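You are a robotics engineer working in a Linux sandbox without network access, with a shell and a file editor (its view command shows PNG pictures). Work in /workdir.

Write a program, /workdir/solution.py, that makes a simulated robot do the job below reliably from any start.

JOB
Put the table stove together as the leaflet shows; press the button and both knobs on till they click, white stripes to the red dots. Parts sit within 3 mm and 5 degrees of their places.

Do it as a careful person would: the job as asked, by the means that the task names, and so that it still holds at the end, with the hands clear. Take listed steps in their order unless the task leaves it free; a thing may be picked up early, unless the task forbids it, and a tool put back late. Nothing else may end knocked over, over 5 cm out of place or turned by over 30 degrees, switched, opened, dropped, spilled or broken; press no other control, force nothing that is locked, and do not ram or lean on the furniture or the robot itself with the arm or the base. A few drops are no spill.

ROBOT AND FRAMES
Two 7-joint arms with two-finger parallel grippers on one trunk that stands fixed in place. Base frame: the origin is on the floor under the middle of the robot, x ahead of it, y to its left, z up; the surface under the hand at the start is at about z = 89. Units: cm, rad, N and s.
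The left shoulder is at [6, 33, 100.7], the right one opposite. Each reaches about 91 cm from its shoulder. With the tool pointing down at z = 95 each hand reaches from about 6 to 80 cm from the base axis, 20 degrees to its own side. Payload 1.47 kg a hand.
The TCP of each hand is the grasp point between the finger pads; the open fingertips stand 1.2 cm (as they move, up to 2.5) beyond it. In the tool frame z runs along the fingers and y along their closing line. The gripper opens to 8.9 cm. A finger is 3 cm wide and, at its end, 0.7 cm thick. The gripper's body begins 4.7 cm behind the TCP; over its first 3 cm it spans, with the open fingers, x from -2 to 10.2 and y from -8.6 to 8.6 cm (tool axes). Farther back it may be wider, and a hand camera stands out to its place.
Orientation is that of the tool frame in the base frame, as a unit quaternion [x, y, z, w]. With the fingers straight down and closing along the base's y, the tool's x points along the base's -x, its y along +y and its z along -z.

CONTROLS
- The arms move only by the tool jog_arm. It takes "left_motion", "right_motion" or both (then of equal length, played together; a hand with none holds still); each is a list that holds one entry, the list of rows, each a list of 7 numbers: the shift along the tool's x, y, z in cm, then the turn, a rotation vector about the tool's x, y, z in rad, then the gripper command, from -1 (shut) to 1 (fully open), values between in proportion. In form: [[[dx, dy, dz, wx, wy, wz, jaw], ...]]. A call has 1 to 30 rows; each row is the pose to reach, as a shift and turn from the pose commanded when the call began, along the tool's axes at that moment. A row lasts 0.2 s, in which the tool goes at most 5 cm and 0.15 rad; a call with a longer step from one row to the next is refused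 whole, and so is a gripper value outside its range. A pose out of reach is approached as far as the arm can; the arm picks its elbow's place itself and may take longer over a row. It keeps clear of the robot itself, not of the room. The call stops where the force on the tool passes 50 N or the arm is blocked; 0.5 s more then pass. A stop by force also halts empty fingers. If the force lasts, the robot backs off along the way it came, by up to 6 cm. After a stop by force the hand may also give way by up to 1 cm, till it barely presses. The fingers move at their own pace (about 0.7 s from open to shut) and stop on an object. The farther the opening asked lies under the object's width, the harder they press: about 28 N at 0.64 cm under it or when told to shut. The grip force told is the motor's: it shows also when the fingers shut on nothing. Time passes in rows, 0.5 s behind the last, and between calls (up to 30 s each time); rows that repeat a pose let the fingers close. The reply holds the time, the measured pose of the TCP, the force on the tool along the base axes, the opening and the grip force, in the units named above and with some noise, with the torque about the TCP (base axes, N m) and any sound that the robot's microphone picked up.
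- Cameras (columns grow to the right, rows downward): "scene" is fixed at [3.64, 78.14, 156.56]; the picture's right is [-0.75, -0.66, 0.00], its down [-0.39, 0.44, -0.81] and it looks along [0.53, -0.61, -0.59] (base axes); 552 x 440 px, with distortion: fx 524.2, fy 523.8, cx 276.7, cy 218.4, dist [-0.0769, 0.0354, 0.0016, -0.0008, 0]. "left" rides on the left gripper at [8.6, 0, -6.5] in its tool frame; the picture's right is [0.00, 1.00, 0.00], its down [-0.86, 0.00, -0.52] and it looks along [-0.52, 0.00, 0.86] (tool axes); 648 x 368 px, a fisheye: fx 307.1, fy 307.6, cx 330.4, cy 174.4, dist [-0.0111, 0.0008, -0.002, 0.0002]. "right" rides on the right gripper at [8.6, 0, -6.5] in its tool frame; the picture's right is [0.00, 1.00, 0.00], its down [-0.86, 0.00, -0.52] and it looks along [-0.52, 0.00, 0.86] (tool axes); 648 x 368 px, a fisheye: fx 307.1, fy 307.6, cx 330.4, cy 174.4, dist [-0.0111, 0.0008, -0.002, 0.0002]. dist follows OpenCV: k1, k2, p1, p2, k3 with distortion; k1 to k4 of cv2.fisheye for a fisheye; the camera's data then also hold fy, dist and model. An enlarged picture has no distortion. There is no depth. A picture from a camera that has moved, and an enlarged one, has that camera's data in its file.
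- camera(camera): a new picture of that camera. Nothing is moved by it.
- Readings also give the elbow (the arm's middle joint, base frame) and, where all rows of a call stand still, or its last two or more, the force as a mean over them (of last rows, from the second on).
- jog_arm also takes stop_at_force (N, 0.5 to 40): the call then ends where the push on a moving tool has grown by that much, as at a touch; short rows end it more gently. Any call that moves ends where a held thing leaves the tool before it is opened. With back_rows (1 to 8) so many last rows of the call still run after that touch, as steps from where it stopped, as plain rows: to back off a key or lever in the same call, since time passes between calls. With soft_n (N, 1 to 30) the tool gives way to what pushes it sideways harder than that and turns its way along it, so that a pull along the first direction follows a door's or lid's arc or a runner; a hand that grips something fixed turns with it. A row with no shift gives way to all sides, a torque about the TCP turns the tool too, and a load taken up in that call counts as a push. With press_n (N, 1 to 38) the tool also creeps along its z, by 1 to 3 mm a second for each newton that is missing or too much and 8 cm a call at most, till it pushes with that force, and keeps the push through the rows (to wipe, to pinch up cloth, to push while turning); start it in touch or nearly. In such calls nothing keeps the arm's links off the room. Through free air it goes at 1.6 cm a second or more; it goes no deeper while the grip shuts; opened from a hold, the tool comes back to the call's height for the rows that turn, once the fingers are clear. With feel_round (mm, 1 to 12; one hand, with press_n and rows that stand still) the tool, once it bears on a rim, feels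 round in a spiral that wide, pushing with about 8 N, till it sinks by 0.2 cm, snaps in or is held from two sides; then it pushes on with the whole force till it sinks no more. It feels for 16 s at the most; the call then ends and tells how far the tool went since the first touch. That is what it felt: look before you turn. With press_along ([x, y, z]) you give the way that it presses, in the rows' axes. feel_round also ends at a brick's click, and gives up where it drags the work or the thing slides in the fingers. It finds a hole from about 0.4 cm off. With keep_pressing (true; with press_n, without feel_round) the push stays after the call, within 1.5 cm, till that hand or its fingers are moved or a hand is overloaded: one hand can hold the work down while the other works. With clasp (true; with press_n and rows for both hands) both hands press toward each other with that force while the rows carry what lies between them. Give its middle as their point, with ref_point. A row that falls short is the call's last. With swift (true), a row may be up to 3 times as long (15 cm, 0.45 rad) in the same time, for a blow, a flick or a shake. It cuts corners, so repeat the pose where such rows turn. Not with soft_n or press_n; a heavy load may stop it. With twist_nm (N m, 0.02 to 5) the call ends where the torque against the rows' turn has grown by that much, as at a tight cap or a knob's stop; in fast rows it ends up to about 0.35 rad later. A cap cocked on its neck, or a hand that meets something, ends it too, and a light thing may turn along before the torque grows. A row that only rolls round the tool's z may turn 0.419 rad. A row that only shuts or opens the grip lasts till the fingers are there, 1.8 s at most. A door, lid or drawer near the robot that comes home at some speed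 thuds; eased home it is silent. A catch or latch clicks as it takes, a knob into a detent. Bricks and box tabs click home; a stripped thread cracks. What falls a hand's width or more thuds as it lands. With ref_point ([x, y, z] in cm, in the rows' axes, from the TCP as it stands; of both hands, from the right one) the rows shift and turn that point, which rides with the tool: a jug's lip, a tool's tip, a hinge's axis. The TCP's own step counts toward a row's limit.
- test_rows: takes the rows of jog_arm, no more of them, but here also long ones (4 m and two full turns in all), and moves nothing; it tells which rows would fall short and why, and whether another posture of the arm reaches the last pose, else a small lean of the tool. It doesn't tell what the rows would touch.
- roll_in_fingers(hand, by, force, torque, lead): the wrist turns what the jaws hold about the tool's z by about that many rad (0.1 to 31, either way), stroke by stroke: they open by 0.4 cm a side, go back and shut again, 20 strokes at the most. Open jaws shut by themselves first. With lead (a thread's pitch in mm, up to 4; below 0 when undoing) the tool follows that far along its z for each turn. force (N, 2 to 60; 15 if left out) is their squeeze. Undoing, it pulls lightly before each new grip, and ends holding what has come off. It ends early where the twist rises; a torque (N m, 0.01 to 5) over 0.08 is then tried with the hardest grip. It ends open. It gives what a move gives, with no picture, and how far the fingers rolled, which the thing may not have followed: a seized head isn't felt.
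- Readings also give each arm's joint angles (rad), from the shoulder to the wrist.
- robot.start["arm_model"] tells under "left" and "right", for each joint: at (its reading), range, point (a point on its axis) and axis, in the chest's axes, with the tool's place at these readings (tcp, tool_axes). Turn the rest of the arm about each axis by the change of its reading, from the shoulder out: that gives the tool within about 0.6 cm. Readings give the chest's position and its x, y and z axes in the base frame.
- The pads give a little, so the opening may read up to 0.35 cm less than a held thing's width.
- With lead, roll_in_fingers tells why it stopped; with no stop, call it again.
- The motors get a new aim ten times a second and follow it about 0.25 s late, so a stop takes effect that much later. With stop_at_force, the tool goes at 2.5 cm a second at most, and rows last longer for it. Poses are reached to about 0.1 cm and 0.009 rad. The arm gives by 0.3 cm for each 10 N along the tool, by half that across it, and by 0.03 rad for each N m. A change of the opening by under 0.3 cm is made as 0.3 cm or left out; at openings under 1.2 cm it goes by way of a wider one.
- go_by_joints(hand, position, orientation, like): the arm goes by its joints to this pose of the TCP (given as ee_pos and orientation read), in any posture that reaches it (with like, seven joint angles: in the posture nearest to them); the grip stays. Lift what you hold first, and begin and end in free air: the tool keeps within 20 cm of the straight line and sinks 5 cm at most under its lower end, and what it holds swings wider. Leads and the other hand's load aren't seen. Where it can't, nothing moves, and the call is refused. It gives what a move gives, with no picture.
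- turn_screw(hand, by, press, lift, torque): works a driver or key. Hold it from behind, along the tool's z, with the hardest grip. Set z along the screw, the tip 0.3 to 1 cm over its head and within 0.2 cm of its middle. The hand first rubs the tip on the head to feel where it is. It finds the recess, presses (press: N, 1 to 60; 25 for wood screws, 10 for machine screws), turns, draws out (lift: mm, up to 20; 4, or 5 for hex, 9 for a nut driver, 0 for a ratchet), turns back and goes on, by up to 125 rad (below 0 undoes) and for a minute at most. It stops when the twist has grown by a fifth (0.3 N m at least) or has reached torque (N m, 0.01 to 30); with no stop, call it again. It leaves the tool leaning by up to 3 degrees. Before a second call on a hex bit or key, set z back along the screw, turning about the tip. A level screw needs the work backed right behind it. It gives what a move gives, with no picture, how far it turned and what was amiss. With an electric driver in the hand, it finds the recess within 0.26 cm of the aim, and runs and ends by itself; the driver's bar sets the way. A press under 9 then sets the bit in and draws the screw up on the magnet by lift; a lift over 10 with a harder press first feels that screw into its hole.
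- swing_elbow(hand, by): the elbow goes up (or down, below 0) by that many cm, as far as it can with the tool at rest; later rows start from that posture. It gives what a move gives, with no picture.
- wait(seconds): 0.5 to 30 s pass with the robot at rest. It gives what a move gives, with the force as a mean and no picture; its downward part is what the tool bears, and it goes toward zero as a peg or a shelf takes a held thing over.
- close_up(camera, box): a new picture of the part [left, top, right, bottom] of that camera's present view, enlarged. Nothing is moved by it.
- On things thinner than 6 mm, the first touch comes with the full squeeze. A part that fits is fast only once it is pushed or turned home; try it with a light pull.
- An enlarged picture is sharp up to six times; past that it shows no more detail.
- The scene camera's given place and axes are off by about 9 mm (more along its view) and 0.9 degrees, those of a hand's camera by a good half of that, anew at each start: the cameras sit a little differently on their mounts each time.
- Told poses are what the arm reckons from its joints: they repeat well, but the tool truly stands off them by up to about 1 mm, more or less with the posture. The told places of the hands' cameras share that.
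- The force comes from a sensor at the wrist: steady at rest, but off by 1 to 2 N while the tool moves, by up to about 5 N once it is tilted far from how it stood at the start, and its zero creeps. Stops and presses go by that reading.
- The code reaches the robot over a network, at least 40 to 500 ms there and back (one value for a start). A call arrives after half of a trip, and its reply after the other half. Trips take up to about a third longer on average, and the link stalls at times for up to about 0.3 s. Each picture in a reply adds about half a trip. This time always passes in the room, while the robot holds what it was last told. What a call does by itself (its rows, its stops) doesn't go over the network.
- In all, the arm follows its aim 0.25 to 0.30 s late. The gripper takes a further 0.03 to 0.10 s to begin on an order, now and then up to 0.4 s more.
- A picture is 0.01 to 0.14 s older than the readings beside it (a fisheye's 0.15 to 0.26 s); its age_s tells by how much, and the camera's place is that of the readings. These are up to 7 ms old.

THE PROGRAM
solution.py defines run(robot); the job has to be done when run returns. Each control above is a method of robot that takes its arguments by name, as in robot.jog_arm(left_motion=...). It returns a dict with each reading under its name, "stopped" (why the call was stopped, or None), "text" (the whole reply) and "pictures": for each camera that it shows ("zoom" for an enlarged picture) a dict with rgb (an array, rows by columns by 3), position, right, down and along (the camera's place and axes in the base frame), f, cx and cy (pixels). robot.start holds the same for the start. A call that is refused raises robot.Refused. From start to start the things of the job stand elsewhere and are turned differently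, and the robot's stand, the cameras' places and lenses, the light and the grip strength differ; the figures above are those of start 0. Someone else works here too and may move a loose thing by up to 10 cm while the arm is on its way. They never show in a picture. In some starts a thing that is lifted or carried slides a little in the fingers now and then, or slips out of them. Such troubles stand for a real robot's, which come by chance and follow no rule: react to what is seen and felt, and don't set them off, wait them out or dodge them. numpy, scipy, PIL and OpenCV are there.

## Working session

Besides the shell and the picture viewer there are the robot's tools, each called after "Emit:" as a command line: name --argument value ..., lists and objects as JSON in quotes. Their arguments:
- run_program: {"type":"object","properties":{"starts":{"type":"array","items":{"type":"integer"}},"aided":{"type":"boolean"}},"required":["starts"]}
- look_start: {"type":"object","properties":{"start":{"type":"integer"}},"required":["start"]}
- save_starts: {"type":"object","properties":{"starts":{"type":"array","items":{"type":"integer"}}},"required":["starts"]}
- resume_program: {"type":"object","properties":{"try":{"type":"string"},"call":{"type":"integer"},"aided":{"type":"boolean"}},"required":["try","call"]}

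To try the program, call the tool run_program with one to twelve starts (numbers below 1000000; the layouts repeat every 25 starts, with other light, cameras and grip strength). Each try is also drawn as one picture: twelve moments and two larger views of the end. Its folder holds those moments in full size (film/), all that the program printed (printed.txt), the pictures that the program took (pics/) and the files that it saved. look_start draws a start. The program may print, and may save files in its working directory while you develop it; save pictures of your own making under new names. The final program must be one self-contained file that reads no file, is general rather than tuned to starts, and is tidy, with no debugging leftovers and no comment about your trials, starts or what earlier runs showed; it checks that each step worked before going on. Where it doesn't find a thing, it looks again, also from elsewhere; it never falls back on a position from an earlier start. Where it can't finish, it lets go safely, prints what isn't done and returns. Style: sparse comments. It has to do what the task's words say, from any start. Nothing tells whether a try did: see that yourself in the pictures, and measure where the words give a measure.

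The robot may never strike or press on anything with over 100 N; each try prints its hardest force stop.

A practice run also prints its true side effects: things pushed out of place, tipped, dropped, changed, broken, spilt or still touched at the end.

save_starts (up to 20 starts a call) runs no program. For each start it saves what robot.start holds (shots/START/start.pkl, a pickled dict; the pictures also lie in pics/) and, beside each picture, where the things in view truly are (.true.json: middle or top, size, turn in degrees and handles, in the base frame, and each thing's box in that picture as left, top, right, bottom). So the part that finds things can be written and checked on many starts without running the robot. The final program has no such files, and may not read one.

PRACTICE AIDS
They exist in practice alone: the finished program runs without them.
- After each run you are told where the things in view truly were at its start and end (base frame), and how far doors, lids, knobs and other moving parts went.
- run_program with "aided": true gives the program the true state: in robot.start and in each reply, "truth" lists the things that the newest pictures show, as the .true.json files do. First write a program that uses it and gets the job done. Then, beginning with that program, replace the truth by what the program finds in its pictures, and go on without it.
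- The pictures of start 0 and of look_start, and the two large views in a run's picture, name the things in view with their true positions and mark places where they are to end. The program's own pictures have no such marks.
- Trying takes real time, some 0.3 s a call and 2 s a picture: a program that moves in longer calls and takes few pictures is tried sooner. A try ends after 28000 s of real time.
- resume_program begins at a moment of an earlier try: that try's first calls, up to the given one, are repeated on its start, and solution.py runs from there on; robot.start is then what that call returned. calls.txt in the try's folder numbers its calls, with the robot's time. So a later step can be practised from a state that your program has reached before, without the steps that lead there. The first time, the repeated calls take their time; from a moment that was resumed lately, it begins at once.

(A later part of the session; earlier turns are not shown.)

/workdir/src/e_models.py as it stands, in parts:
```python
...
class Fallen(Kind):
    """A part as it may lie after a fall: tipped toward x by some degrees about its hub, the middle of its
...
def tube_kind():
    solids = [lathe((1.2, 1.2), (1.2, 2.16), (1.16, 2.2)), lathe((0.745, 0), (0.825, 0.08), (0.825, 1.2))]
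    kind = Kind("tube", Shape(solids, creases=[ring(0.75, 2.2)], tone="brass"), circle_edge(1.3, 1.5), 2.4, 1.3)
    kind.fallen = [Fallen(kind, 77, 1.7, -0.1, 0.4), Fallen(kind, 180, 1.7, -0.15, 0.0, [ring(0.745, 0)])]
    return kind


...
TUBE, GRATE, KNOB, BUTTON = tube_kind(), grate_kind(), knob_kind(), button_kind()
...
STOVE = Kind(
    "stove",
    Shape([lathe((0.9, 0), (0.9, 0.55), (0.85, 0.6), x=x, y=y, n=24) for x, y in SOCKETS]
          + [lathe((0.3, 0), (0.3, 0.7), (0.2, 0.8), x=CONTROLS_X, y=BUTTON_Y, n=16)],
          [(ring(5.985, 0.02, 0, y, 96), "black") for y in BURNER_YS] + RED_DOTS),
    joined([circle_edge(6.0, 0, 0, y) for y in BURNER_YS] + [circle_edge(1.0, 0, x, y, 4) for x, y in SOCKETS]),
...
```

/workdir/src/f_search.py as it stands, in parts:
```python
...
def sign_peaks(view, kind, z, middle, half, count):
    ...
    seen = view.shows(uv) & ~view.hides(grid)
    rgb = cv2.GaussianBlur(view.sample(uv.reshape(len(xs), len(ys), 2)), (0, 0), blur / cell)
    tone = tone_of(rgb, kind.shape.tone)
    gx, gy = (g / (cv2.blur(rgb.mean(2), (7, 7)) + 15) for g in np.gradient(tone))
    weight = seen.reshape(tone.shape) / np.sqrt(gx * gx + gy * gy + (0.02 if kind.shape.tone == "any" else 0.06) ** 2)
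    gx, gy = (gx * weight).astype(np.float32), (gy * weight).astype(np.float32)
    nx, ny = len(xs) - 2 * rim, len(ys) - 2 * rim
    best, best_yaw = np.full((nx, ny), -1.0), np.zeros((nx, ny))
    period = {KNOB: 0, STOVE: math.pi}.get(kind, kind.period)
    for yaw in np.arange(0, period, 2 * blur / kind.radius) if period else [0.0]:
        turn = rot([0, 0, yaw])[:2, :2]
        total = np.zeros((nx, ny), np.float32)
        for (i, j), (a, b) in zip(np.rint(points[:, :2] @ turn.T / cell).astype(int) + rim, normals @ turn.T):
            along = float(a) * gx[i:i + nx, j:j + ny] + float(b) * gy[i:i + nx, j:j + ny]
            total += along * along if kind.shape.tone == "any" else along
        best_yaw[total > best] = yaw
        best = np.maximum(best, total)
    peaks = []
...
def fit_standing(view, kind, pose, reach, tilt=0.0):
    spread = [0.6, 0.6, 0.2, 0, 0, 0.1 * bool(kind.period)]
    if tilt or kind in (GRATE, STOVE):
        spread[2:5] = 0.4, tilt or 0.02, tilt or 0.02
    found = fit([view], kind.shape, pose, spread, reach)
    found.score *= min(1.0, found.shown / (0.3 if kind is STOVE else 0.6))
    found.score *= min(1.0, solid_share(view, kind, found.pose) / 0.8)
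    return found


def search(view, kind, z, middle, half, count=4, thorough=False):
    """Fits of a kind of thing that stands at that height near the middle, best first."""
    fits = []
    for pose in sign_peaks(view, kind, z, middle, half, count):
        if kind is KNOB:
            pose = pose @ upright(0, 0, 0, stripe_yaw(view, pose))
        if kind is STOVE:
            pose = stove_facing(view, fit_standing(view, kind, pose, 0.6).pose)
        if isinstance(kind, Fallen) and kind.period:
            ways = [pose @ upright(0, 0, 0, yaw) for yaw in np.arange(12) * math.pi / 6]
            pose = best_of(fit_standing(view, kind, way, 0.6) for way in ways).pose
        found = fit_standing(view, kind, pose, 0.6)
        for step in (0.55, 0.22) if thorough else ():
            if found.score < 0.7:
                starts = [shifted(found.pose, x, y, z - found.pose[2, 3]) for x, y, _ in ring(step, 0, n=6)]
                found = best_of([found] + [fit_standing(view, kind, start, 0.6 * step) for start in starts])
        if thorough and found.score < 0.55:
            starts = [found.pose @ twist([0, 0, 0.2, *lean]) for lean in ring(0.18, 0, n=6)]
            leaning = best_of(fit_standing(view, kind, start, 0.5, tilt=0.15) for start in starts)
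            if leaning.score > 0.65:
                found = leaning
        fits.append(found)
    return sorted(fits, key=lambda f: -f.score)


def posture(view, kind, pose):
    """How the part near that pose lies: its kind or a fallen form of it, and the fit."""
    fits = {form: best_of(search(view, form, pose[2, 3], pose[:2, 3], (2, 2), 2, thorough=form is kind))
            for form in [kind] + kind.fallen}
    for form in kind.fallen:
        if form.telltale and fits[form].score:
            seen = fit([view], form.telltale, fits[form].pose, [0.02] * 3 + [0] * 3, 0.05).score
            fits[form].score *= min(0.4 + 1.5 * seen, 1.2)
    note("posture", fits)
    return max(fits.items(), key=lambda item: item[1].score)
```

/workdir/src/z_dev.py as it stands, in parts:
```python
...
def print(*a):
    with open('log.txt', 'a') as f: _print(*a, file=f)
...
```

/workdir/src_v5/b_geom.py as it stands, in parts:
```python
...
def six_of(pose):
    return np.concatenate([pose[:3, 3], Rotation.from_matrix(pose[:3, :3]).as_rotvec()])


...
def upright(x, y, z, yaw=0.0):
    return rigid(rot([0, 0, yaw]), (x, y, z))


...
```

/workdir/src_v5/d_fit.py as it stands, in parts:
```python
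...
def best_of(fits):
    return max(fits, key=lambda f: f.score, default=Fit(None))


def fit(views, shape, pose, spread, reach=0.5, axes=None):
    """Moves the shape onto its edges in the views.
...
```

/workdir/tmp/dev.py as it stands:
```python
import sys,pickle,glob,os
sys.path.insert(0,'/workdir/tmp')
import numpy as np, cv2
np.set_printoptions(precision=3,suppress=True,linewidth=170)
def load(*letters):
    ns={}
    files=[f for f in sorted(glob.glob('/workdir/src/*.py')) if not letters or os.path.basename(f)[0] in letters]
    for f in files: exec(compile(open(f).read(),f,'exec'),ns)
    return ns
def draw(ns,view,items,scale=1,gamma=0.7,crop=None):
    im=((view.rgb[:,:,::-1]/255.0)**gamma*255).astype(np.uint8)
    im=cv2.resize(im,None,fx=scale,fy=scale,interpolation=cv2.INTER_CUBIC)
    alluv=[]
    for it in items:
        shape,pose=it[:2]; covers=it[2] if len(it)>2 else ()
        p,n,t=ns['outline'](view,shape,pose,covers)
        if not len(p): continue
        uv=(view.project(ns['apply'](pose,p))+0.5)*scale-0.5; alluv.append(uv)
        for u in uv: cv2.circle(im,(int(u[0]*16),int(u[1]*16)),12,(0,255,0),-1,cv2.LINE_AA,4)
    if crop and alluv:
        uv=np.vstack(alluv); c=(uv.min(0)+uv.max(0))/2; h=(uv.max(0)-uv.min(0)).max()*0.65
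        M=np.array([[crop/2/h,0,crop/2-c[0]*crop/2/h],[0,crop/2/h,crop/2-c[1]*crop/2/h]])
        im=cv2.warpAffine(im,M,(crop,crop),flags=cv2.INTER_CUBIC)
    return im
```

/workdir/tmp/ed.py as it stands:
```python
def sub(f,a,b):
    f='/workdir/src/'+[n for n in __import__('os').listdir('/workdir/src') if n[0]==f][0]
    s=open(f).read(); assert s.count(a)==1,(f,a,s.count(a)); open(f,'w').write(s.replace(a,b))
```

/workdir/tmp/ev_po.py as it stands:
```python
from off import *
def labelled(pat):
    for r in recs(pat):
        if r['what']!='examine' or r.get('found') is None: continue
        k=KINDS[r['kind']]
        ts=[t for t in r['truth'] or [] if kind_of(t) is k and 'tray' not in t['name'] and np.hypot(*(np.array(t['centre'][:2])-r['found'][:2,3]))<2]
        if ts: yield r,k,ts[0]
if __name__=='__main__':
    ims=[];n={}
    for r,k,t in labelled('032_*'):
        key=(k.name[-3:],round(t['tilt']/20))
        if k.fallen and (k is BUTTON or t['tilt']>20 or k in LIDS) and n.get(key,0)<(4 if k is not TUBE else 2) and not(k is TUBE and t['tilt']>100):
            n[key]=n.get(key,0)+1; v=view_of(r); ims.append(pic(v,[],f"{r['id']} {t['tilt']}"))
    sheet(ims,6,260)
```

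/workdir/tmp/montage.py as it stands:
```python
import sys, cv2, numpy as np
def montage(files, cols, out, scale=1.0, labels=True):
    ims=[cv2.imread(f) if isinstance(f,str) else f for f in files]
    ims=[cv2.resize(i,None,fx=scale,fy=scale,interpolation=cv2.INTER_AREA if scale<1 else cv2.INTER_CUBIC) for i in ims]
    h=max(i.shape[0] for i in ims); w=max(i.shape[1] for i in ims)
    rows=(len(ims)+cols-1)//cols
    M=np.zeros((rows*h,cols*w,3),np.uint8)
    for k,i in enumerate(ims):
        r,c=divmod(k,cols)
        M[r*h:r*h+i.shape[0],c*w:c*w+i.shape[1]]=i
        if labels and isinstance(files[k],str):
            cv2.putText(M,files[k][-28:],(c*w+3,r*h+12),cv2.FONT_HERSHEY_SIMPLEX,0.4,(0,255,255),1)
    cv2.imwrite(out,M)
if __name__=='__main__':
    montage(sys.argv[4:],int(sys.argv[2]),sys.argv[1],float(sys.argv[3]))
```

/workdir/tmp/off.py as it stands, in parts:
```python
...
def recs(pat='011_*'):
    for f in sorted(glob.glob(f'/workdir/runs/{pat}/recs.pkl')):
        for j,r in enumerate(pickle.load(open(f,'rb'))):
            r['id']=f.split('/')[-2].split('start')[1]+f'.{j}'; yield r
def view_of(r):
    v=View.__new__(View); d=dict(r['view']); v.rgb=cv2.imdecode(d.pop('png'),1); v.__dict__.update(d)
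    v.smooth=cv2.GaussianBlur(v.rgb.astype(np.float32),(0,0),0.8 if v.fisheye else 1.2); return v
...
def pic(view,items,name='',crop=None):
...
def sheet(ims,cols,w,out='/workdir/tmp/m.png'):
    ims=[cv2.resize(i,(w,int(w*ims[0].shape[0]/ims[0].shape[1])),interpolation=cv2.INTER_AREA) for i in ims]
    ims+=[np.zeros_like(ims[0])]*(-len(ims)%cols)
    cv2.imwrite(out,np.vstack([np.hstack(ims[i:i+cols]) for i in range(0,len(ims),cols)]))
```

```bash
cd /workdir && cp tmp/cand2.py solution.py && python3 tmp/tum.py runs/033_start44 runs/033_start48 | cut -c1-900; grep -n "tipped" runs/033_start4[48]/log.txt | cut -c1-260; ls runs/033_start48 | head -20
```

```text
===== runs/033_start44

STEP tube left call 38 t 66.9: s p0:.93 p0:.96 [tilt 0 d0.1] <INJECT tumble 0.1 0.4 1.01> grip(l w2.37 t-0.19 l0.30) {[44.2, 55.8, 90.7] -34.0 54} (12 fruitless) <ELBOW 113 [-4.1, -43.58, 126.59] [27.93, -26.07, 121.99]> p0:.92 p0:.95 [tilt 0 d0.0] grip(l w2.37 t1.08 l0.00) check 0.82 tilt 0 
STEP tube right call 133 t 281.7: (43 fruitless) <GAVE UP the tube on the stove's right could not be put on> <DOUBTFUL> 
STEP large lid left call 322 t 741.9: s p0:.83 p0:.89 [tilt 0 d0.0] <INJECT flip 1.1179288201214181> grip(l w5.75 t1.41 l0.54) TIP(1.12 [-12.4 -13.5] 0.21 w 5.75 ) check 0.05 tilt 180 check 0.2 tilt 180 check 0.1 tilt 180 <364 swing_elbow ['left hand out of reach, approached as far as the arm can: row 1']> p1:1.05 p1:1.03 [tilt 180 d0.2] grip(r w5.68 t-2.16 l0.60) TIP(0.43 [-10.5 0.] -0.11 w 5.68 ) <384 jog_arm ['the right upper arm leant on something, up to 21 N', 'stopped in row 9 (right hand): the arm was blocked; the comman> <ELBOW 384 [13.09, -50.01, 124.09] [49.28, -11.74, 109.08]> <the right hand stopped short: stopped in row 9 (right hand): the arm was blocked; the commanded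 pose is now the measured one> <386 jog_arm ['the right upper arm leant on something, up to 23 N']> <ELBOW 386 [12.28, -48.91, 125.11] [46.0, -26.15, 111.99]> p0:.84 p0:.85 [tilt 0 d0.0] grip(l w5.75 t0.15 l0.
STEP small lid right call 408 t 907.5: s p0:.88 p- s p0:.89 p0:.87 [tilt 0 d0.1] <INJECT flip 1.6711624665482256> grip(r w4.67 t-2.05 l0.56) TIP(1.67 [-10.5 0.] -0.39 w 4.67 ) check 0.11 tilt 0 check 0.19 tilt 0 check 0.21 tilt 0 p- s p0:.71 p0:.84 [tilt 0 d0.1] grip(l w4.67 t0.08 l0.11) <490 jog_arm ['left hand out of reach, approached as far as the arm can: row 4 (row 4: joint 1 at its end (1 is at the shoulder); s> check 0.73 tilt 0 
STEP knob left call 573 t 1206.3: s p0:.89 p0:.94 [tilt 0 d0.1] <INJECT tumble 0.1 0.7 1.54> grip(l w3.4 t-0.21 l0.30) s p0:.62 p0:.84 [tilt 0 d0.1] grip(l w1.2 t-0.01 l0.00) check 0.92 tilt 0 
STEP knob right call 634 t 1322.3: s p0:.89 p0:.90 [tilt 0 d0.1] <INJECT tumble 0.2 0.6 1.35> grip(r w3.4 t-0.20 l0.30) {[64.1, -38.1, 90.2] 177.0 129} s <ELBOW 667 [-6.69, -42.2, 126.01] [35.08, -34.32, 104.67]> p1:.43 s p1:.45 (8 fruitless) p1:.92 p1:.41 s p1:.95 p1:.41 s p1:.42 s p1:.43 s p1:.42 s <746 swing_elbow ['left hand out of reach, approached as far as the arm can: row 1']> <747 jog_arm ['left hand out of reach, approached as far as the arm can: row 1 (row 1: joint 1 at its end (1 is at the shoulder); s> <the left hand stopped short: out of reach> s p1:.47 s p1:.42 (9 fruitless) p1:.92 p- s p1:.95 p- s p1:.43 s p1:.42 (31 fruitless) p1:.48 (59 fruitless) <GAVE UP the knob on the stove's right could not be put on> <DOUBTFUL> 
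STEP button left call 1176 t 2962.7: s p0:.90 p0:.94 [tilt 0 d0.1] <INJECT tumble 0.2 0.3 1.26> grip(r w1.77 t-0.07 l0.30) {[57.1, -27.4, 90.3] 19.0 90} s p1:.99 p1:1.00 [tilt 90 d0.0] {[57.2, -27.4, 90.3] 19.0 90} <the fingers met something> s <ELBOW 1232 [3.11, -41.81, 128.99] [52.68, -28.33, 104.68]> p1:1.00 p1:1.00 [tilt 90 d0.1] {[57.2, -27.4, 90.3] 19.0 90} <the fingers met something> s <ELBOW 1256 [3.0, -41.29, 129.1] [52.74, -28.31, 104.76]> p1:1.00 p1:1.00 [tilt 90 d0.1] {[57.2, -27.4, 90.3] 19.0 90} <the fingers met something> s <ELBOW 1280 [2.99, -41.2, 129.11] [52.68, -28.26, 104.72]> p1:1.00 p1:1.00 [tilt 90 d0.1] {[57.2, -27.4, 90.3] 19.0 90} <the fingers met something> s <ELBOW 1304 [3.31, -42.11, 128.89] [52.75, -28.32, 104.72]> p1:1.00 p1:1.00 [tilt 90 d0.1] {[57.2, -27.4, 90.3] 19.0 90} <the fingers met something> s <ELBOW 1328 [3.1, -41.87, 129.0] [52.8, -28.62, 104.65
===== runs/033_start48

STEP tube left call 37 t 70.1: s p0:.94 p0:.98 [tilt 0 d0.0] <INJECT tumble 0.1 0.5 1.07> grip(l w2.37 t0.12 l0.30) {[51.3, 42.1, 90.6] 103.0 90} s p1:.42 s p1:.53 (15 fruitless) p0:.84 p0:.90 [tilt 0 d0.1] grip(r w2.37 t0.11 l0.20) check 0.89 tilt 0 
STEP tube right call 150 t 334.9: (41 fruitless) p1:.47 s p1:.41 (29 fruitless) <GAVE UP the tube on the stove's right could not be put on> <DOUBTFUL> 
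STEP large lid left call 480 t 1170.7: s p0:.81 p0:.88 [tilt 0 d0.1] <INJECT flip 1.04727934801368> grip(l w5.79 t1.37 l0.55) TIP(1.05 [-10.5 0.] 0.33 w 5.79 ) check 0.08 tilt 180 <509 swing_elbow ['left hand out of reach, approached as far as the arm can: row 1']> check 0.13 tilt 180 check 0.11 tilt 180 p1:1.15 p1:.76 [tilt 180 d0.2] grip(r w5.79 t-0.96 l0.60) TIP(0.24 [0. 0.] -0.61 w 5.79 ) p0:.86 p0:.89 [tilt 0 d0.1] grip(l w5.73 t-0.22 l0.00) check 0.78 tilt 0 
STEP small lid right call 561 t 1328.7: s p0:.81 p0:.93 [tilt 0 d0.1] <INJECT tumble 0.2 2.6 1.55> grip(r w4.64 t-0.39 l0.55) {[56.0, -41.8, 90.1] -104.0 180} s p1:1.05 p1:.99 [tilt 180 d0.1] {[56.0, -41.8, 90.1] -104.0 180} <the fingers met something> s p1:1.03 p1:.84 [tilt 180 d0.1] grip(r w4.64 t0.96 l0.60) TIP(0.21 [-10.5 0.] -0.46 w 4.64 ) <630 swing_elbow ['right hand out of reach, approached as far as the arm can: row 1']> <632 jog_arm ['right hand out of reach, approached as far as the arm can: row 1 (row 1: joint 3, 5 at its end (1 is at the shoulder> <the right hand stopped short: out of reach> <635 jog_arm ['right hand out of reach, approached as far as the arm can: row 1 (row 1: joint 3, 5 at its end (1 is at the shoulder> <the right hand stopped short: out of reach> <637 jog_arm ['right hand out of reach, approached as far as the arm can: row 1 (row 1: joint 3, 5 at its end 
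STEP knob left call 680 t 1544.5: <681 jog_arm ['right hand out of reach, approached as far as the arm can: row 3 (row 3: joint 1, 3, 5, 6 at its end (1 is at the sh> <the right hand stopped short: out of reach> <683 jog_arm ['right hand out of reach, approached as far as the arm can: row 3 (row 3: joint 1, 3, 5, 6 at its end (1 is at the sh> <the right hand stopped short: out of reach> <685 jog_arm ['right hand out of reach, approached as far as the arm can: row 3 (row 3: joint 1, 3, 5 at its end (1 is at the shoul> <the right hand stopped short: out of reach> <687 jog_arm ['right hand out of reach, approached as far as the arm can: row 3 (row 3: joint 1, 3, 5 at its end (1 is at the shoul> <the right hand stopped short: out of reach> <689 jog_arm ['right hand out of reach, approached as far as the arm can: row 3 (row 3: joint 1, 5 at its end (1 is at the shoulder> <the right hand stopp
STEP knob right call 698 t 1570.1: <699 jog_arm ['right hand out of reach, approached as far as the arm can: row 3 (row 3: joint 1, 5 at its end (1 is at the shoulder> <the right hand stopped short: out of reach> <701 jog_arm ['right hand out of reach, approached as far as the arm can: row 3 (row 3: joint 1, 5 at its end (1 is at the shoulder> <the right hand stopped short: out of reach> <703 jog_arm ['right hand out of reach, approached as far as the arm can: row 2 (row 2: joint 1, 5 at its end (1 is at the shoulder> <the right hand stopped short: out of reach> <705 jog_arm ['right hand out of reach, approached as far as the arm can: row 2 (row 2: joint 1, 5, 6 at its end (1 is at the shoul> <the right hand stopped short: out of reach> <707 jog_arm ['right hand out of reach, approached as far as the arm can: row 2 (row 2: joint 1, 5, 6 at its end (1 is at the shoul> <the right hand stop
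STEP button left call 716 t 1594.8: <717 jog_arm ['right hand out of reach, approached as far as the arm can: row 2 (row 2: joint 1, 5, 6 at its end (1 is at the shoul> <the right hand stopped short: out of reach> <719 jog_arm ['right hand out of reach, approached as far as the arm can: row 2 (row 2: joint 1, 5, 6 at its end (1 is at the shoul> <the right hand stopped short: out of reach> <721 jog_arm ['right hand out of reach, approached as far as the arm can: row 2 (row 2: joint 1, 5, 6 at its end (1 is at the shoul> <the right hand stopped short: out of reach> <723 jog_arm ['right hand out of reach, approached as far as the arm can: row 2 (row 2: joint 1, 5, 6 at its end (1 is at the shoul> <the right hand stopped short: out of reach> <725 jog_arm ['right hand out of reach, approached as far as the arm can: row 2 (row 2: joint 1, 5, 6 at its end (1 is at the shoul> <the right hand sto
runs/033_start44/log.txt:132: tipped left cost 1.12 [-12.4 -13.5] [ 0.068 -0.036  0.049] turn 0.21 w 5.75 q [ 1.241  0.3   -0.476  2.447  0.431 -0.763 -0.049] elbow [ 12.49  21.41 127.31]
runs/033_start44/log.txt:144: tipped right cost 0.43 [-10.5   0. ] [ 0.094  0.    -0.086] turn -0.11 w 5.68 q [ 0.791  0.428  0.084  2.183  0.36  -0.702 -0.23 ] elbow [ 17.59 -20.72 125.19]
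runs/033_start44/log.txt:176: tipped right cost 1.67 [-10.5   0. ] [0.063 0.07  0.11 ] turn -0.39 w 4.67 q [ 1.108  0.305 -0.312  1.958 -2.108  0.433  2.414] elbow [ 13.51 -21.6  127.1 ]
runs/033_start48/log.txt:190: tipped left cost 1.05 [-10.5   0. ] [0.021 0.004 0.028] turn 0.33 w 5.79 q [-0.979 -0.51   1.824  2.63   0.468 -0.639  0.3  ] elbow [  1.6   17.39 125.6 ]
runs/033_start48/log.txt:202: tipped right cost 0.24 [0. 0.] [ 0.034 -0.018  0.013] turn -0.61 w 5.79 q [ 0.735  0.211  0.007  2.093 -1.827  0.754  2.267] elbow [ 14.28 -25.4  128.2 ]
runs/033_start48/log.txt:250: tipped right cost 0.21 [-10.5   0. ] [0.056 0.03  0.022] turn -0.46 w 4.64 q [-0.824 -1.023  1.492  2.616 -0.305 -0.422  1.335] elbow [ -6.99 -11.2  116.29]
calls.txt
dev_041_survey.jpg
dev_048_examined.jpg
dev_068_survey.jpg
dev_070_examine.jpg
dev_073_survey.jpg
dev_075_examine.jpg
dev_078_survey.jpg
dev_080_survey.jpg
dev_083_survey.jpg
dev_087_survey.jpg
dev_090_examine.jpg
dev_094_survey.jpg
dev_097_examine.jpg
dev_101_survey.jpg
dev_105_examine.jpg
dev_109_survey.jpg
dev_112_examine.jpg
dev_116_survey.jpg
dev_121_survey.jpg
```

```bash
cd /workdir && python3 -c "
import pickle,numpy as np
np.set_printoptions(precision=3,suppress=True,linewidth=200)
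s=pickle.load(open('shots/0/start.pkl','rb'))
for h in ('left','right'):
    m=s['arm_model'][h]
    for k,v in m.items(): print(h,k,np.array(v))
"; cat tmp/off.py; ls tmp
```

```text
left at [ 1.032 -0.531 -0.356  1.596 -0.199  2.041 -2.511]
left range [[-3.054  3.054]
 [-2.025  2.059]
 [-3.054  3.054]
 [-0.052  3.159]
 [-3.054  3.054]
 [-1.658  3.107]
 [-3.054  3.054]]
left point [[ 6.   33.    0.  ]
 [ 6.   33.    0.  ]
 [-1.61 45.74 25.26]
 [ 2.13 43.04 27.76]
 [24.91 28.3  50.05]
 [24.91 28.3  50.05]
 [31.05 23.82 40.35]]
left axis [[ 0.     0.    -1.   ]
 [ 0.858  0.513  0.   ]
 [ 0.26  -0.435 -0.862]
 [ 0.65   0.739 -0.176]
 [-0.72   0.526 -0.453]
 [ 0.59   0.808  0.   ]
 [ 0.    -0.     1.   ]]
left slides [False False False False False False False]
left tcp [31.05 23.83 25.37]
left tool_axes [[-1.  0.  0.]
 [ 0.  1.  0.]
 [-0.  0. -1.]]
right at [ 0.59  -0.143  0.06   1.53   0.008  1.754 -2.491]
right range [[-3.054  3.054]
 [-2.025  2.059]
 [-3.054  3.054]
 [-0.052  3.159]
 [-3.054  3.054]
 [-1.658  3.107]
 [-3.054  3.054]]
right point [[  6.   -33.     0.  ]
 [  6.   -33.     0.  ]
 [  2.52 -35.33  29.  ]
 [  6.66 -32.19  29.75]
 [ 32.29 -12.6   43.62]
 [ 32.29 -12.6   43.62]
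 [ 38.34  -7.99  33.93]]
right axis [[ 0.     0.     1.   ]
 [-0.556  0.831  0.   ]
 [-0.119 -0.08   0.99 ]
 [-0.604  0.797 -0.009]
 [ 0.782  0.595  0.183]
 [-0.606  0.796 -0.   ]
 [ 0.001  0.    -1.   ]]
right slides [False False False False False False False]
right tcp [38.35 -7.99 18.95]
right tool_axes [[-1.    -0.    -0.001]
 [-0.     1.     0.   ]
 [ 0.001  0.    -1.   ]]
from dev import *
from montage import montage
ns=load(*'abcdefgh'); globals().update({k:v for k,v in ns.items() if not k.startswith('__')})
ns['note']=lambda *a:None
KINDS={k.name:k for k in (TUBE,*CROWNS,*LIDS,GRATE,KNOB,BUTTON)}
def kind_of(t):
    n=t['name']; w=n.split()
    return KINDS.get(w[0]+' '+w[-1]) or KINDS.get(w[-1])
def recs(pat='011_*'):
    for f in sorted(glob.glob(f'/workdir/runs/{pat}/recs.pkl')):
        for j,r in enumerate(pickle.load(open(f,'rb'))):
            r['id']=f.split('/')[-2].split('start')[1]+f'.{j}'; yield r
def view_of(r):
    v=View.__new__(View); d=dict(r['view']); v.rgb=cv2.imdecode(d.pop('png'),1); v.__dict__.update(d)
    v.smooth=cv2.GaussianBlur(v.rgb.astype(np.float32),(0,0),0.8 if v.fisheye else 1.2); return v
def true_pose(t):
    k=kind_of(t); return upright(*t['centre'][:2],t['centre'][2]-k.shape.middle[2],np.radians(t['yaw']+90))
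def pic(view,items,name='',crop=None):
    im=((view.rgb[:,:,::-1]/255.0)**0.7*255).astype(np.uint8); k=2 if view.fisheye else 1
    if crop is not None and view.fisheye: k=5
    im=cv2.resize(im,None,fx=k,fy=k,interpolation=cv2.INTER_CUBIC)
    for shape,pose,*rest in items:
        p=outline(view,shape,pose)[0]
        if len(p):
            uv=(view.project(apply(pose,p))+0.5)*k-0.5
            for u in uv[::1 if view.fisheye else 2]: cv2.circle(im,(int(u[0]*16),int(u[1]*16)),12,(0,255,0),-1,cv2.LINE_AA,4)
            if rest: cv2.putText(im,rest[0],tuple(int(v) for v in uv.mean(0)),0,0.5,(0,255,255),1)
    if crop is not None:
        c=view.project(crop)[0]*k; im=cv2.getRectSubPix(im,(400,400),(float(c[0]),float(c[1])))
    cv2.putText(im,name,(4,22),0,0.8,(0,255,255),2); return im
def sheet(ims,cols,w,out='/workdir/tmp/m.png'):
    ims=[cv2.resize(i,(w,int(w*ims[0].shape[0]/ims[0].shape[1])),interpolation=cv2.INTER_AREA) for i in ims]
    ims+=[np.zeros_like(ims[0])]*(-len(ims)%cols)
    cv2.imwrite(out,np.vstack([np.hstack(ims[i:i+cols]) for i in range(0,len(ims),cols)]))
b0.png
b10.png
b5.png
ba0.py
ba1.pkl
ba1.py
ba2.py
ba3.pkl
ba3.py
ba4.py
ba5.py
ba6.py
ba7.py
body.py
brief.py
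cand1.py
cand2.py
collect.py
core0.py
dev.py
e1.py
e2.py
e3.py
e4.py
e5.py
e6.py
ed.py
ev_ex.py
ev_face.py
ev_face2.py
ev_flip.py
ev_held.py
ev_knob.py
ev_po.py
ev_po2.py
ev_po3.py
ev_su.py
explib.py
faults.py
held.py
lay.py
lf.py
lf2.py
m.png
m1.png
m2.png
mc.py
montage.py
o1.py
off.py
pick.py
pullexp.py
rep.py
slides.py
su.txt
t1.py
tum.py
```

```bash
cd /workdir/tmp && cat ev_po3.py; cat > kn1.py <<'E'
from off import *
rs=[r for r in recs('033_start44') if r['what']=='examine' and r['kind']=='knob']
ims=[]
for r in rs:
    ts=[t for t in r['truth'] or [] if 'knob' in t['name'] and t['tilt']>20]
    if not ts or r['found'] is None: continue
    t=ts[0]
    if np.hypot(*(np.array(t['centre'][:2])-r['found'][:2,3]))>2.5: continue
    v=view_of(r); k,f=posture(v,KNOB,r['found'])
    print(r['id'],r['n'],t['centre'],t['yaw'],t['tilt'],t.get('size'),round(f.score,2),six_of(f.pose).round(2))
    if len(ims)<8: ims.append(pic(v,[(k.shape,f.pose)],f"{r['n']} {f.score:.2f}"))
sheet(ims,4,380)
E
python3 kn1.py
```

```text
from ev_po import *
from multiprocessing import Pool
import sys,collections
def one(a):
    r,kn,t=a; k=KINDS[kn]; v=view_of(r); z=95 if t['centre'][2]>93 else 89.3
    got={}; ns['note']=lambda w,f=None,*a: got.update(f) if w=='posture' else None
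    form,f=posture(v,k,upright(*t['centre'][:2],z))
    return kn[-6:].strip()[-4:],round(t['tilt']/5)*5,r['id'],[round(float(x.score),2) for x in got.values()],([k]+k.fallen).index(form)
if __name__=='__main__':
    L=[(r,k.name,t) for r,k,t in labelled(sys.argv[1]) if k.fallen]
    with Pool(4) as p: R=p.map(one,L)
    G=collections.defaultdict(list)
    for r in R: G[r[:2]].append(r)
    for g,rs in sorted(G.items()):
        c=collections.Counter(r[4] for r in rs); w=c.most_common(1)[0][0]
        rs.sort(key=lambda r:r[3][w]-max(x for i,x in enumerate(r[3]) if i!=w))
        print(g,dict(c),[(r[2],r[3]) for r in rs[:3]],'min',min(r[3][w] for r in rs))
44.86 706 [64.1, -38.1, 90.2] 177.0 129 [3.4, 3.4, 2.4] 0.91 [ 63.61 -38.12  88.9    0.     0.    -0.06]
44.87 710 [64.1, -38.1, 90.2] 177.0 129 [3.4, 3.4, 2.4] 0.41 [ 64.76 -38.22  88.89   0.     0.    -0.05]
44.89 716 [64.1, -38.1, 90.2] 177.0 129 [3.4, 3.4, 2.4] 0.96 [ 63.59 -38.1   88.91   0.     0.    -0.06]
44.90 720 [64.1, -38.1, 90.2] 177.0 129 [3.4, 3.4, 2.4] 0.41 [ 64.61 -38.19  88.68   0.     0.    -0.05]
44.111 813 [64.1, -38.1, 90.2] 177.0 129 [3.4, 3.4, 2.4] 0.93 [ 63.61 -38.12  88.94   0.     0.    -0.06]
44.112 817 [64.1, -38.1, 90.2] 177.0 129 [3.4, 3.4, 2.4] 0.39 [ 64.58 -38.18  88.68   0.     0.    -0.05]
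44.114 823 [64.1, -38.1, 90.2] 177.0 129 [3.4, 3.4, 2.4] 0.95 [ 63.63 -38.13  88.95   0.     0.    -0.06]
44.115 827 [64.1, -38.1, 90.2] 177.0 129 [3.4, 3.4, 2.4] 0.28 [ 64.43 -38.21  88.57   0.     0.    -1.56]
44.175 1047 [64.1, -38.1, 90.2] 177.0 129 [3.4, 3.4, 2.4] 0.84 [ 63.62 -38.05  89.02   0.     0.    -0.06]
44.179 1066 [64.1, -38.1, 90.2] 177.0 129 [3.4, 3.4, 2.4] 0.87 [ 63.62 -38.15  88.95   0.     0.    -0.06]
```

View /workdir/tmp/m.png

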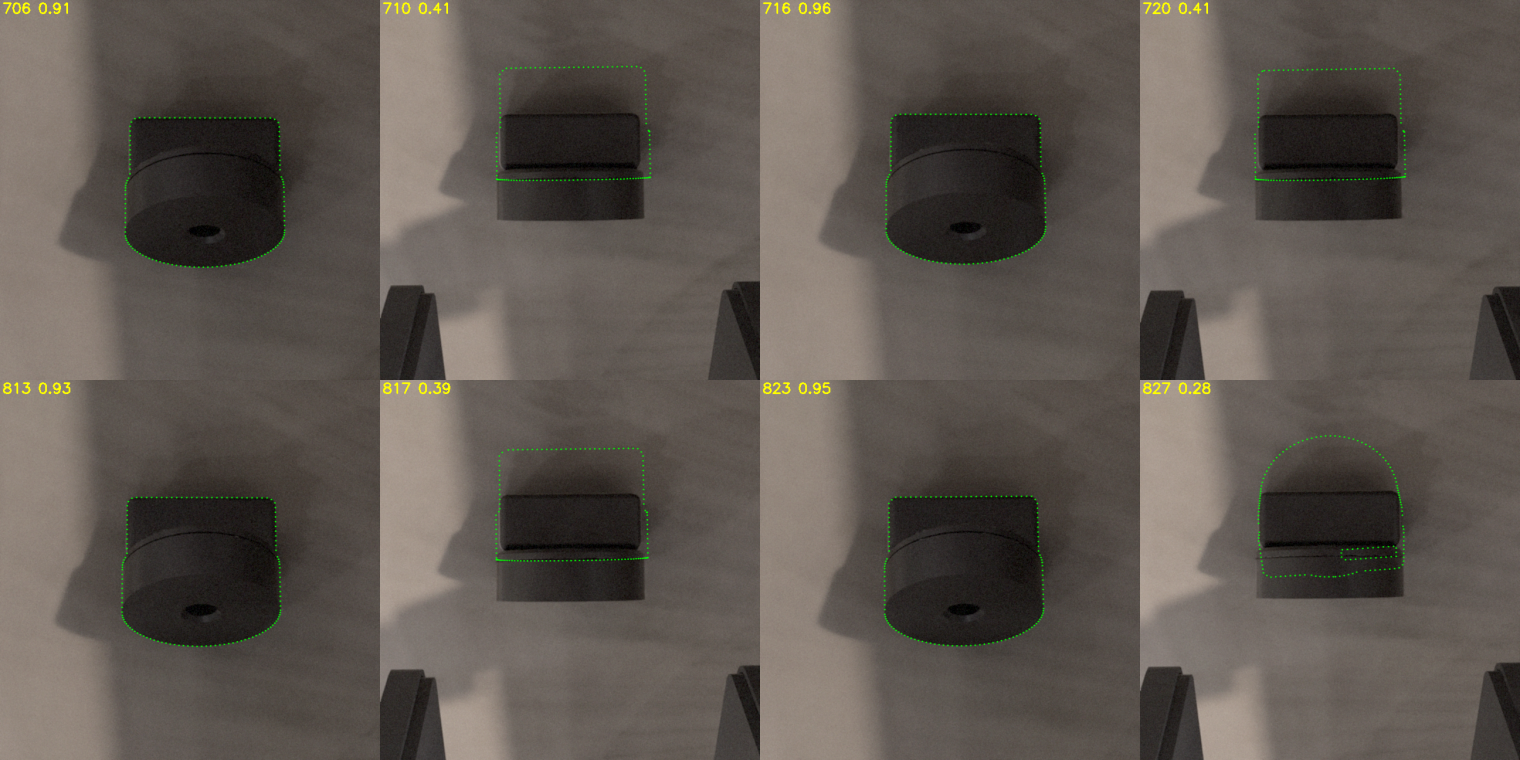

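```bash
cd /workdir/tmp && cat ev_po.py && cat > p1.py <<'E'
from ed import sub
sub('f', "    period = {KNOB: 0, STOVE: math.pi}.get(kind, kind.period)\n", "    period = {GRATE: math.pi / 2, STOVE: math.pi}.get(kind)\n")
sub('f', """    found = fit([view], kind.shape, pose, spread, reach)
""", """    if isinstance(kind, Fallen) and kind.period:
        spread[4], axes = 0.1, pose @ upright(0, 0, kind.hub)
    found = fit([view], kind.shape, pose, spread, reach, axes)
""")
sub('f', "    spread = [0.6, 0.6, 0.2, 0, 0, 0.1 * bool(kind.period)]\n", "    spread, axes = [0.6, 0.6, 0.2, 0, 0, 0.1 * bool(kind.period)], pose\n")
sub('f', """    for form in kind.fallen:
        if form.telltale""", """    for form in kind.fallen:
        fits[form] = best_of([fits[form], fit_standing(view, form, pose, 0.4)])
        if form.telltale""")
sub('e', "Fallen(kind, 77, 1.7", "Fallen(kind, 83, 1.7")
E
python3 p1.py && time python3 ev_po3.py '03[23]*' 2>&1 | cut -c1-330
```

```text
from off import *
def labelled(pat):
    for r in recs(pat):
        if r['what']!='examine' or r.get('found') is None: continue
        k=KINDS[r['kind']]
        ts=[t for t in r['truth'] or [] if kind_of(t) is k and 'tray' not in t['name'] and np.hypot(*(np.array(t['centre'][:2])-r['found'][:2,3]))<2]
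        if ts: yield r,k,ts[0]
if __name__=='__main__':
    ims=[];n={}
    for r,k,t in labelled('032_*'):
        key=(k.name[-3:],round(t['tilt']/20))
        if k.fallen and (k is BUTTON or t['tilt']>20 or k in LIDS) and n.get(key,0)<(4 if k is not TUBE else 2) and not(k is TUBE and t['tilt']>100):
            n[key]=n.get(key,0)+1; v=view_of(r); ims.append(pic(v,[],f"{r['id']} {t['tilt']}"))
    sheet(ims,6,260)
(' lid', 0) {0: 31} [('44.44', [0.88, 0.57]), ('44.47', [0.87, 0.53]), ('44.50', [0.71, 0.33])] min 0.71
(' lid', 180) {1: 10} [('48.64', [0.44, 0.76]), ('43.79', [0.73, 1.1]), ('48.73', [0.6, 0.99])] min 0.76
('knob', 0) {0: 23} [('44.68', [0.62, 0.44, 0.57]), ('43.100', [0.84, 0.36, 0.54]), ('43.105', [0.85, 0.33, 0.54])] min 0.62
('knob', 130) {1: 10} [('44.175', [0.33, 0.83, 0.37]), ('44.111', [0.35, 0.92, 0.25]), ('44.86', [0.33, 0.91, 0.3])] min 0.83
('tton', 0) {0: 8} [('46.131', [0.88, 0.63, 0.37]), ('43.117', [0.92, 0.65, 0.38]), ('43.116', [0.82, 0.34, 0.39])] min 0.82
('tton', 90) {1: 18} [('44.233', [0.53, 0.99, 0.44]), ('44.218', [0.53, 1.0, 0.44]), ('44.230', [0.53, 1.0, 0.43])] min 0.99
('tton', 180) {2: 2} [('46.122', [0.72, 0.71, 1.07]), ('46.121', [0.73, 0.25, 1.15])] min 1.07
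('tube', 0) {0: 19} [('48.21', [0.84, 0.15, 0.49]), ('46.27', [0.93, 0.0, 0.54]), ('43.19', [0.94, 0.47, 0.31])] min 0.84
('tube', 55) {1: 4} [('44.24', [0.25, 0.29, 0.28]), ('44.25', [0.24, 0.28, 0.24]), ('44.3', [0.24, 0.45, 0.21])] min 0.28
('tube', 75) {1: 21} [('46.22', [0.24, 0.63, 0.21]), ('46.39', [0.24, 0.67, 0.19]), ('46.42', [0.25, 0.69, 0.19])] min 0.63
('tube', 90) {1: 4} [('48.37', [0.24, 0.58, 0.28]), ('48.3', [0.15, 0.55, 0.21]), ('48.5', [0.18, 0.64, 0.16])] min 0.55
('tube', 150) {2: 2} [('43.66', [0.33, 0.58, 0.89]), ('43.65', [0.44, 0.25, 0.83])] min 0.83
('tube', 180) {2: 8} [('43.25', [0.67, 0.16, 0.84]), ('43.54', [0.66, 0.19, 0.84]), ('43.41', [0.67, 0.17, 0.94])] min 0.83
real	1m35.295s
user	3m6.300s
sys	0m0.884s
```

```bash
cd /workdir/tmp && cat > tb1.py <<'E'
from ev_po import *
ims=[]
for r,k,t in labelled('03[23]*'):
    if k is TUBE and 30<t['tilt']<120 and (r['id'] in ('44.24','44.3','44.2','46.22','46.39','48.37','48.3','48.5','48.4','46.42') or len(ims)<2):
        v=view_of(r); form,f=posture(v,k,upright(*t['centre'][:2],95 if t['centre'][2]>93 else 89.3))
        print(r['id'],t['centre'],t['tilt'],round(f.score,2),six_of(f.pose).round(2))
        ims.append(pic(v,[(form.shape,f.pose)],f"{r['id']} {t['tilt']} {f.score:.2f}"))
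sheet(ims,4,380)
E
python3 tb1.py
```

```text
43.3 [41.8, 28.7, 90.5] 77 0.68 [41.46 29.04 89.37  0.01 -0.01  2.35]
43.6 [41.8, 28.7, 90.5] 77 0.7 [41.32 29.1  89.1   0.1  -0.06  2.34]
46.22 [52.7, 46.0, 90.5] 77 0.63 [51.93 45.8  89.12 -0.04 -0.01 -2.92]
46.39 [52.7, 46.0, 90.5] 77 0.67 [51.96 45.79 89.15 -0.03 -0.01 -2.9 ]
46.42 [52.7, 46.0, 90.5] 77 0.69 [51.96 45.79 89.15 -0.02 -0.   -2.9 ]
44.3 [44.2, 55.8, 90.7] 54 0.45 [43.94 55.75 89.56  0.05 -0.17  0.37]
44.24 [44.2, 55.8, 90.7] 54 0.29 [43.89 56.06 89.25 -0.02  0.02  1.61]
48.3 [51.3, 42.1, 90.6] 90 0.55 [50.6  42.   89.2   0.05  0.   -2.92]
48.5 [51.3, 42.1, 90.6] 90 0.64 [50.71 42.01 89.16  0.13  0.   -2.92]
48.37 [51.3, 42.1, 90.6] 90 0.58 [50.67 42.01 89.17  0.09  0.   -2.93]
```

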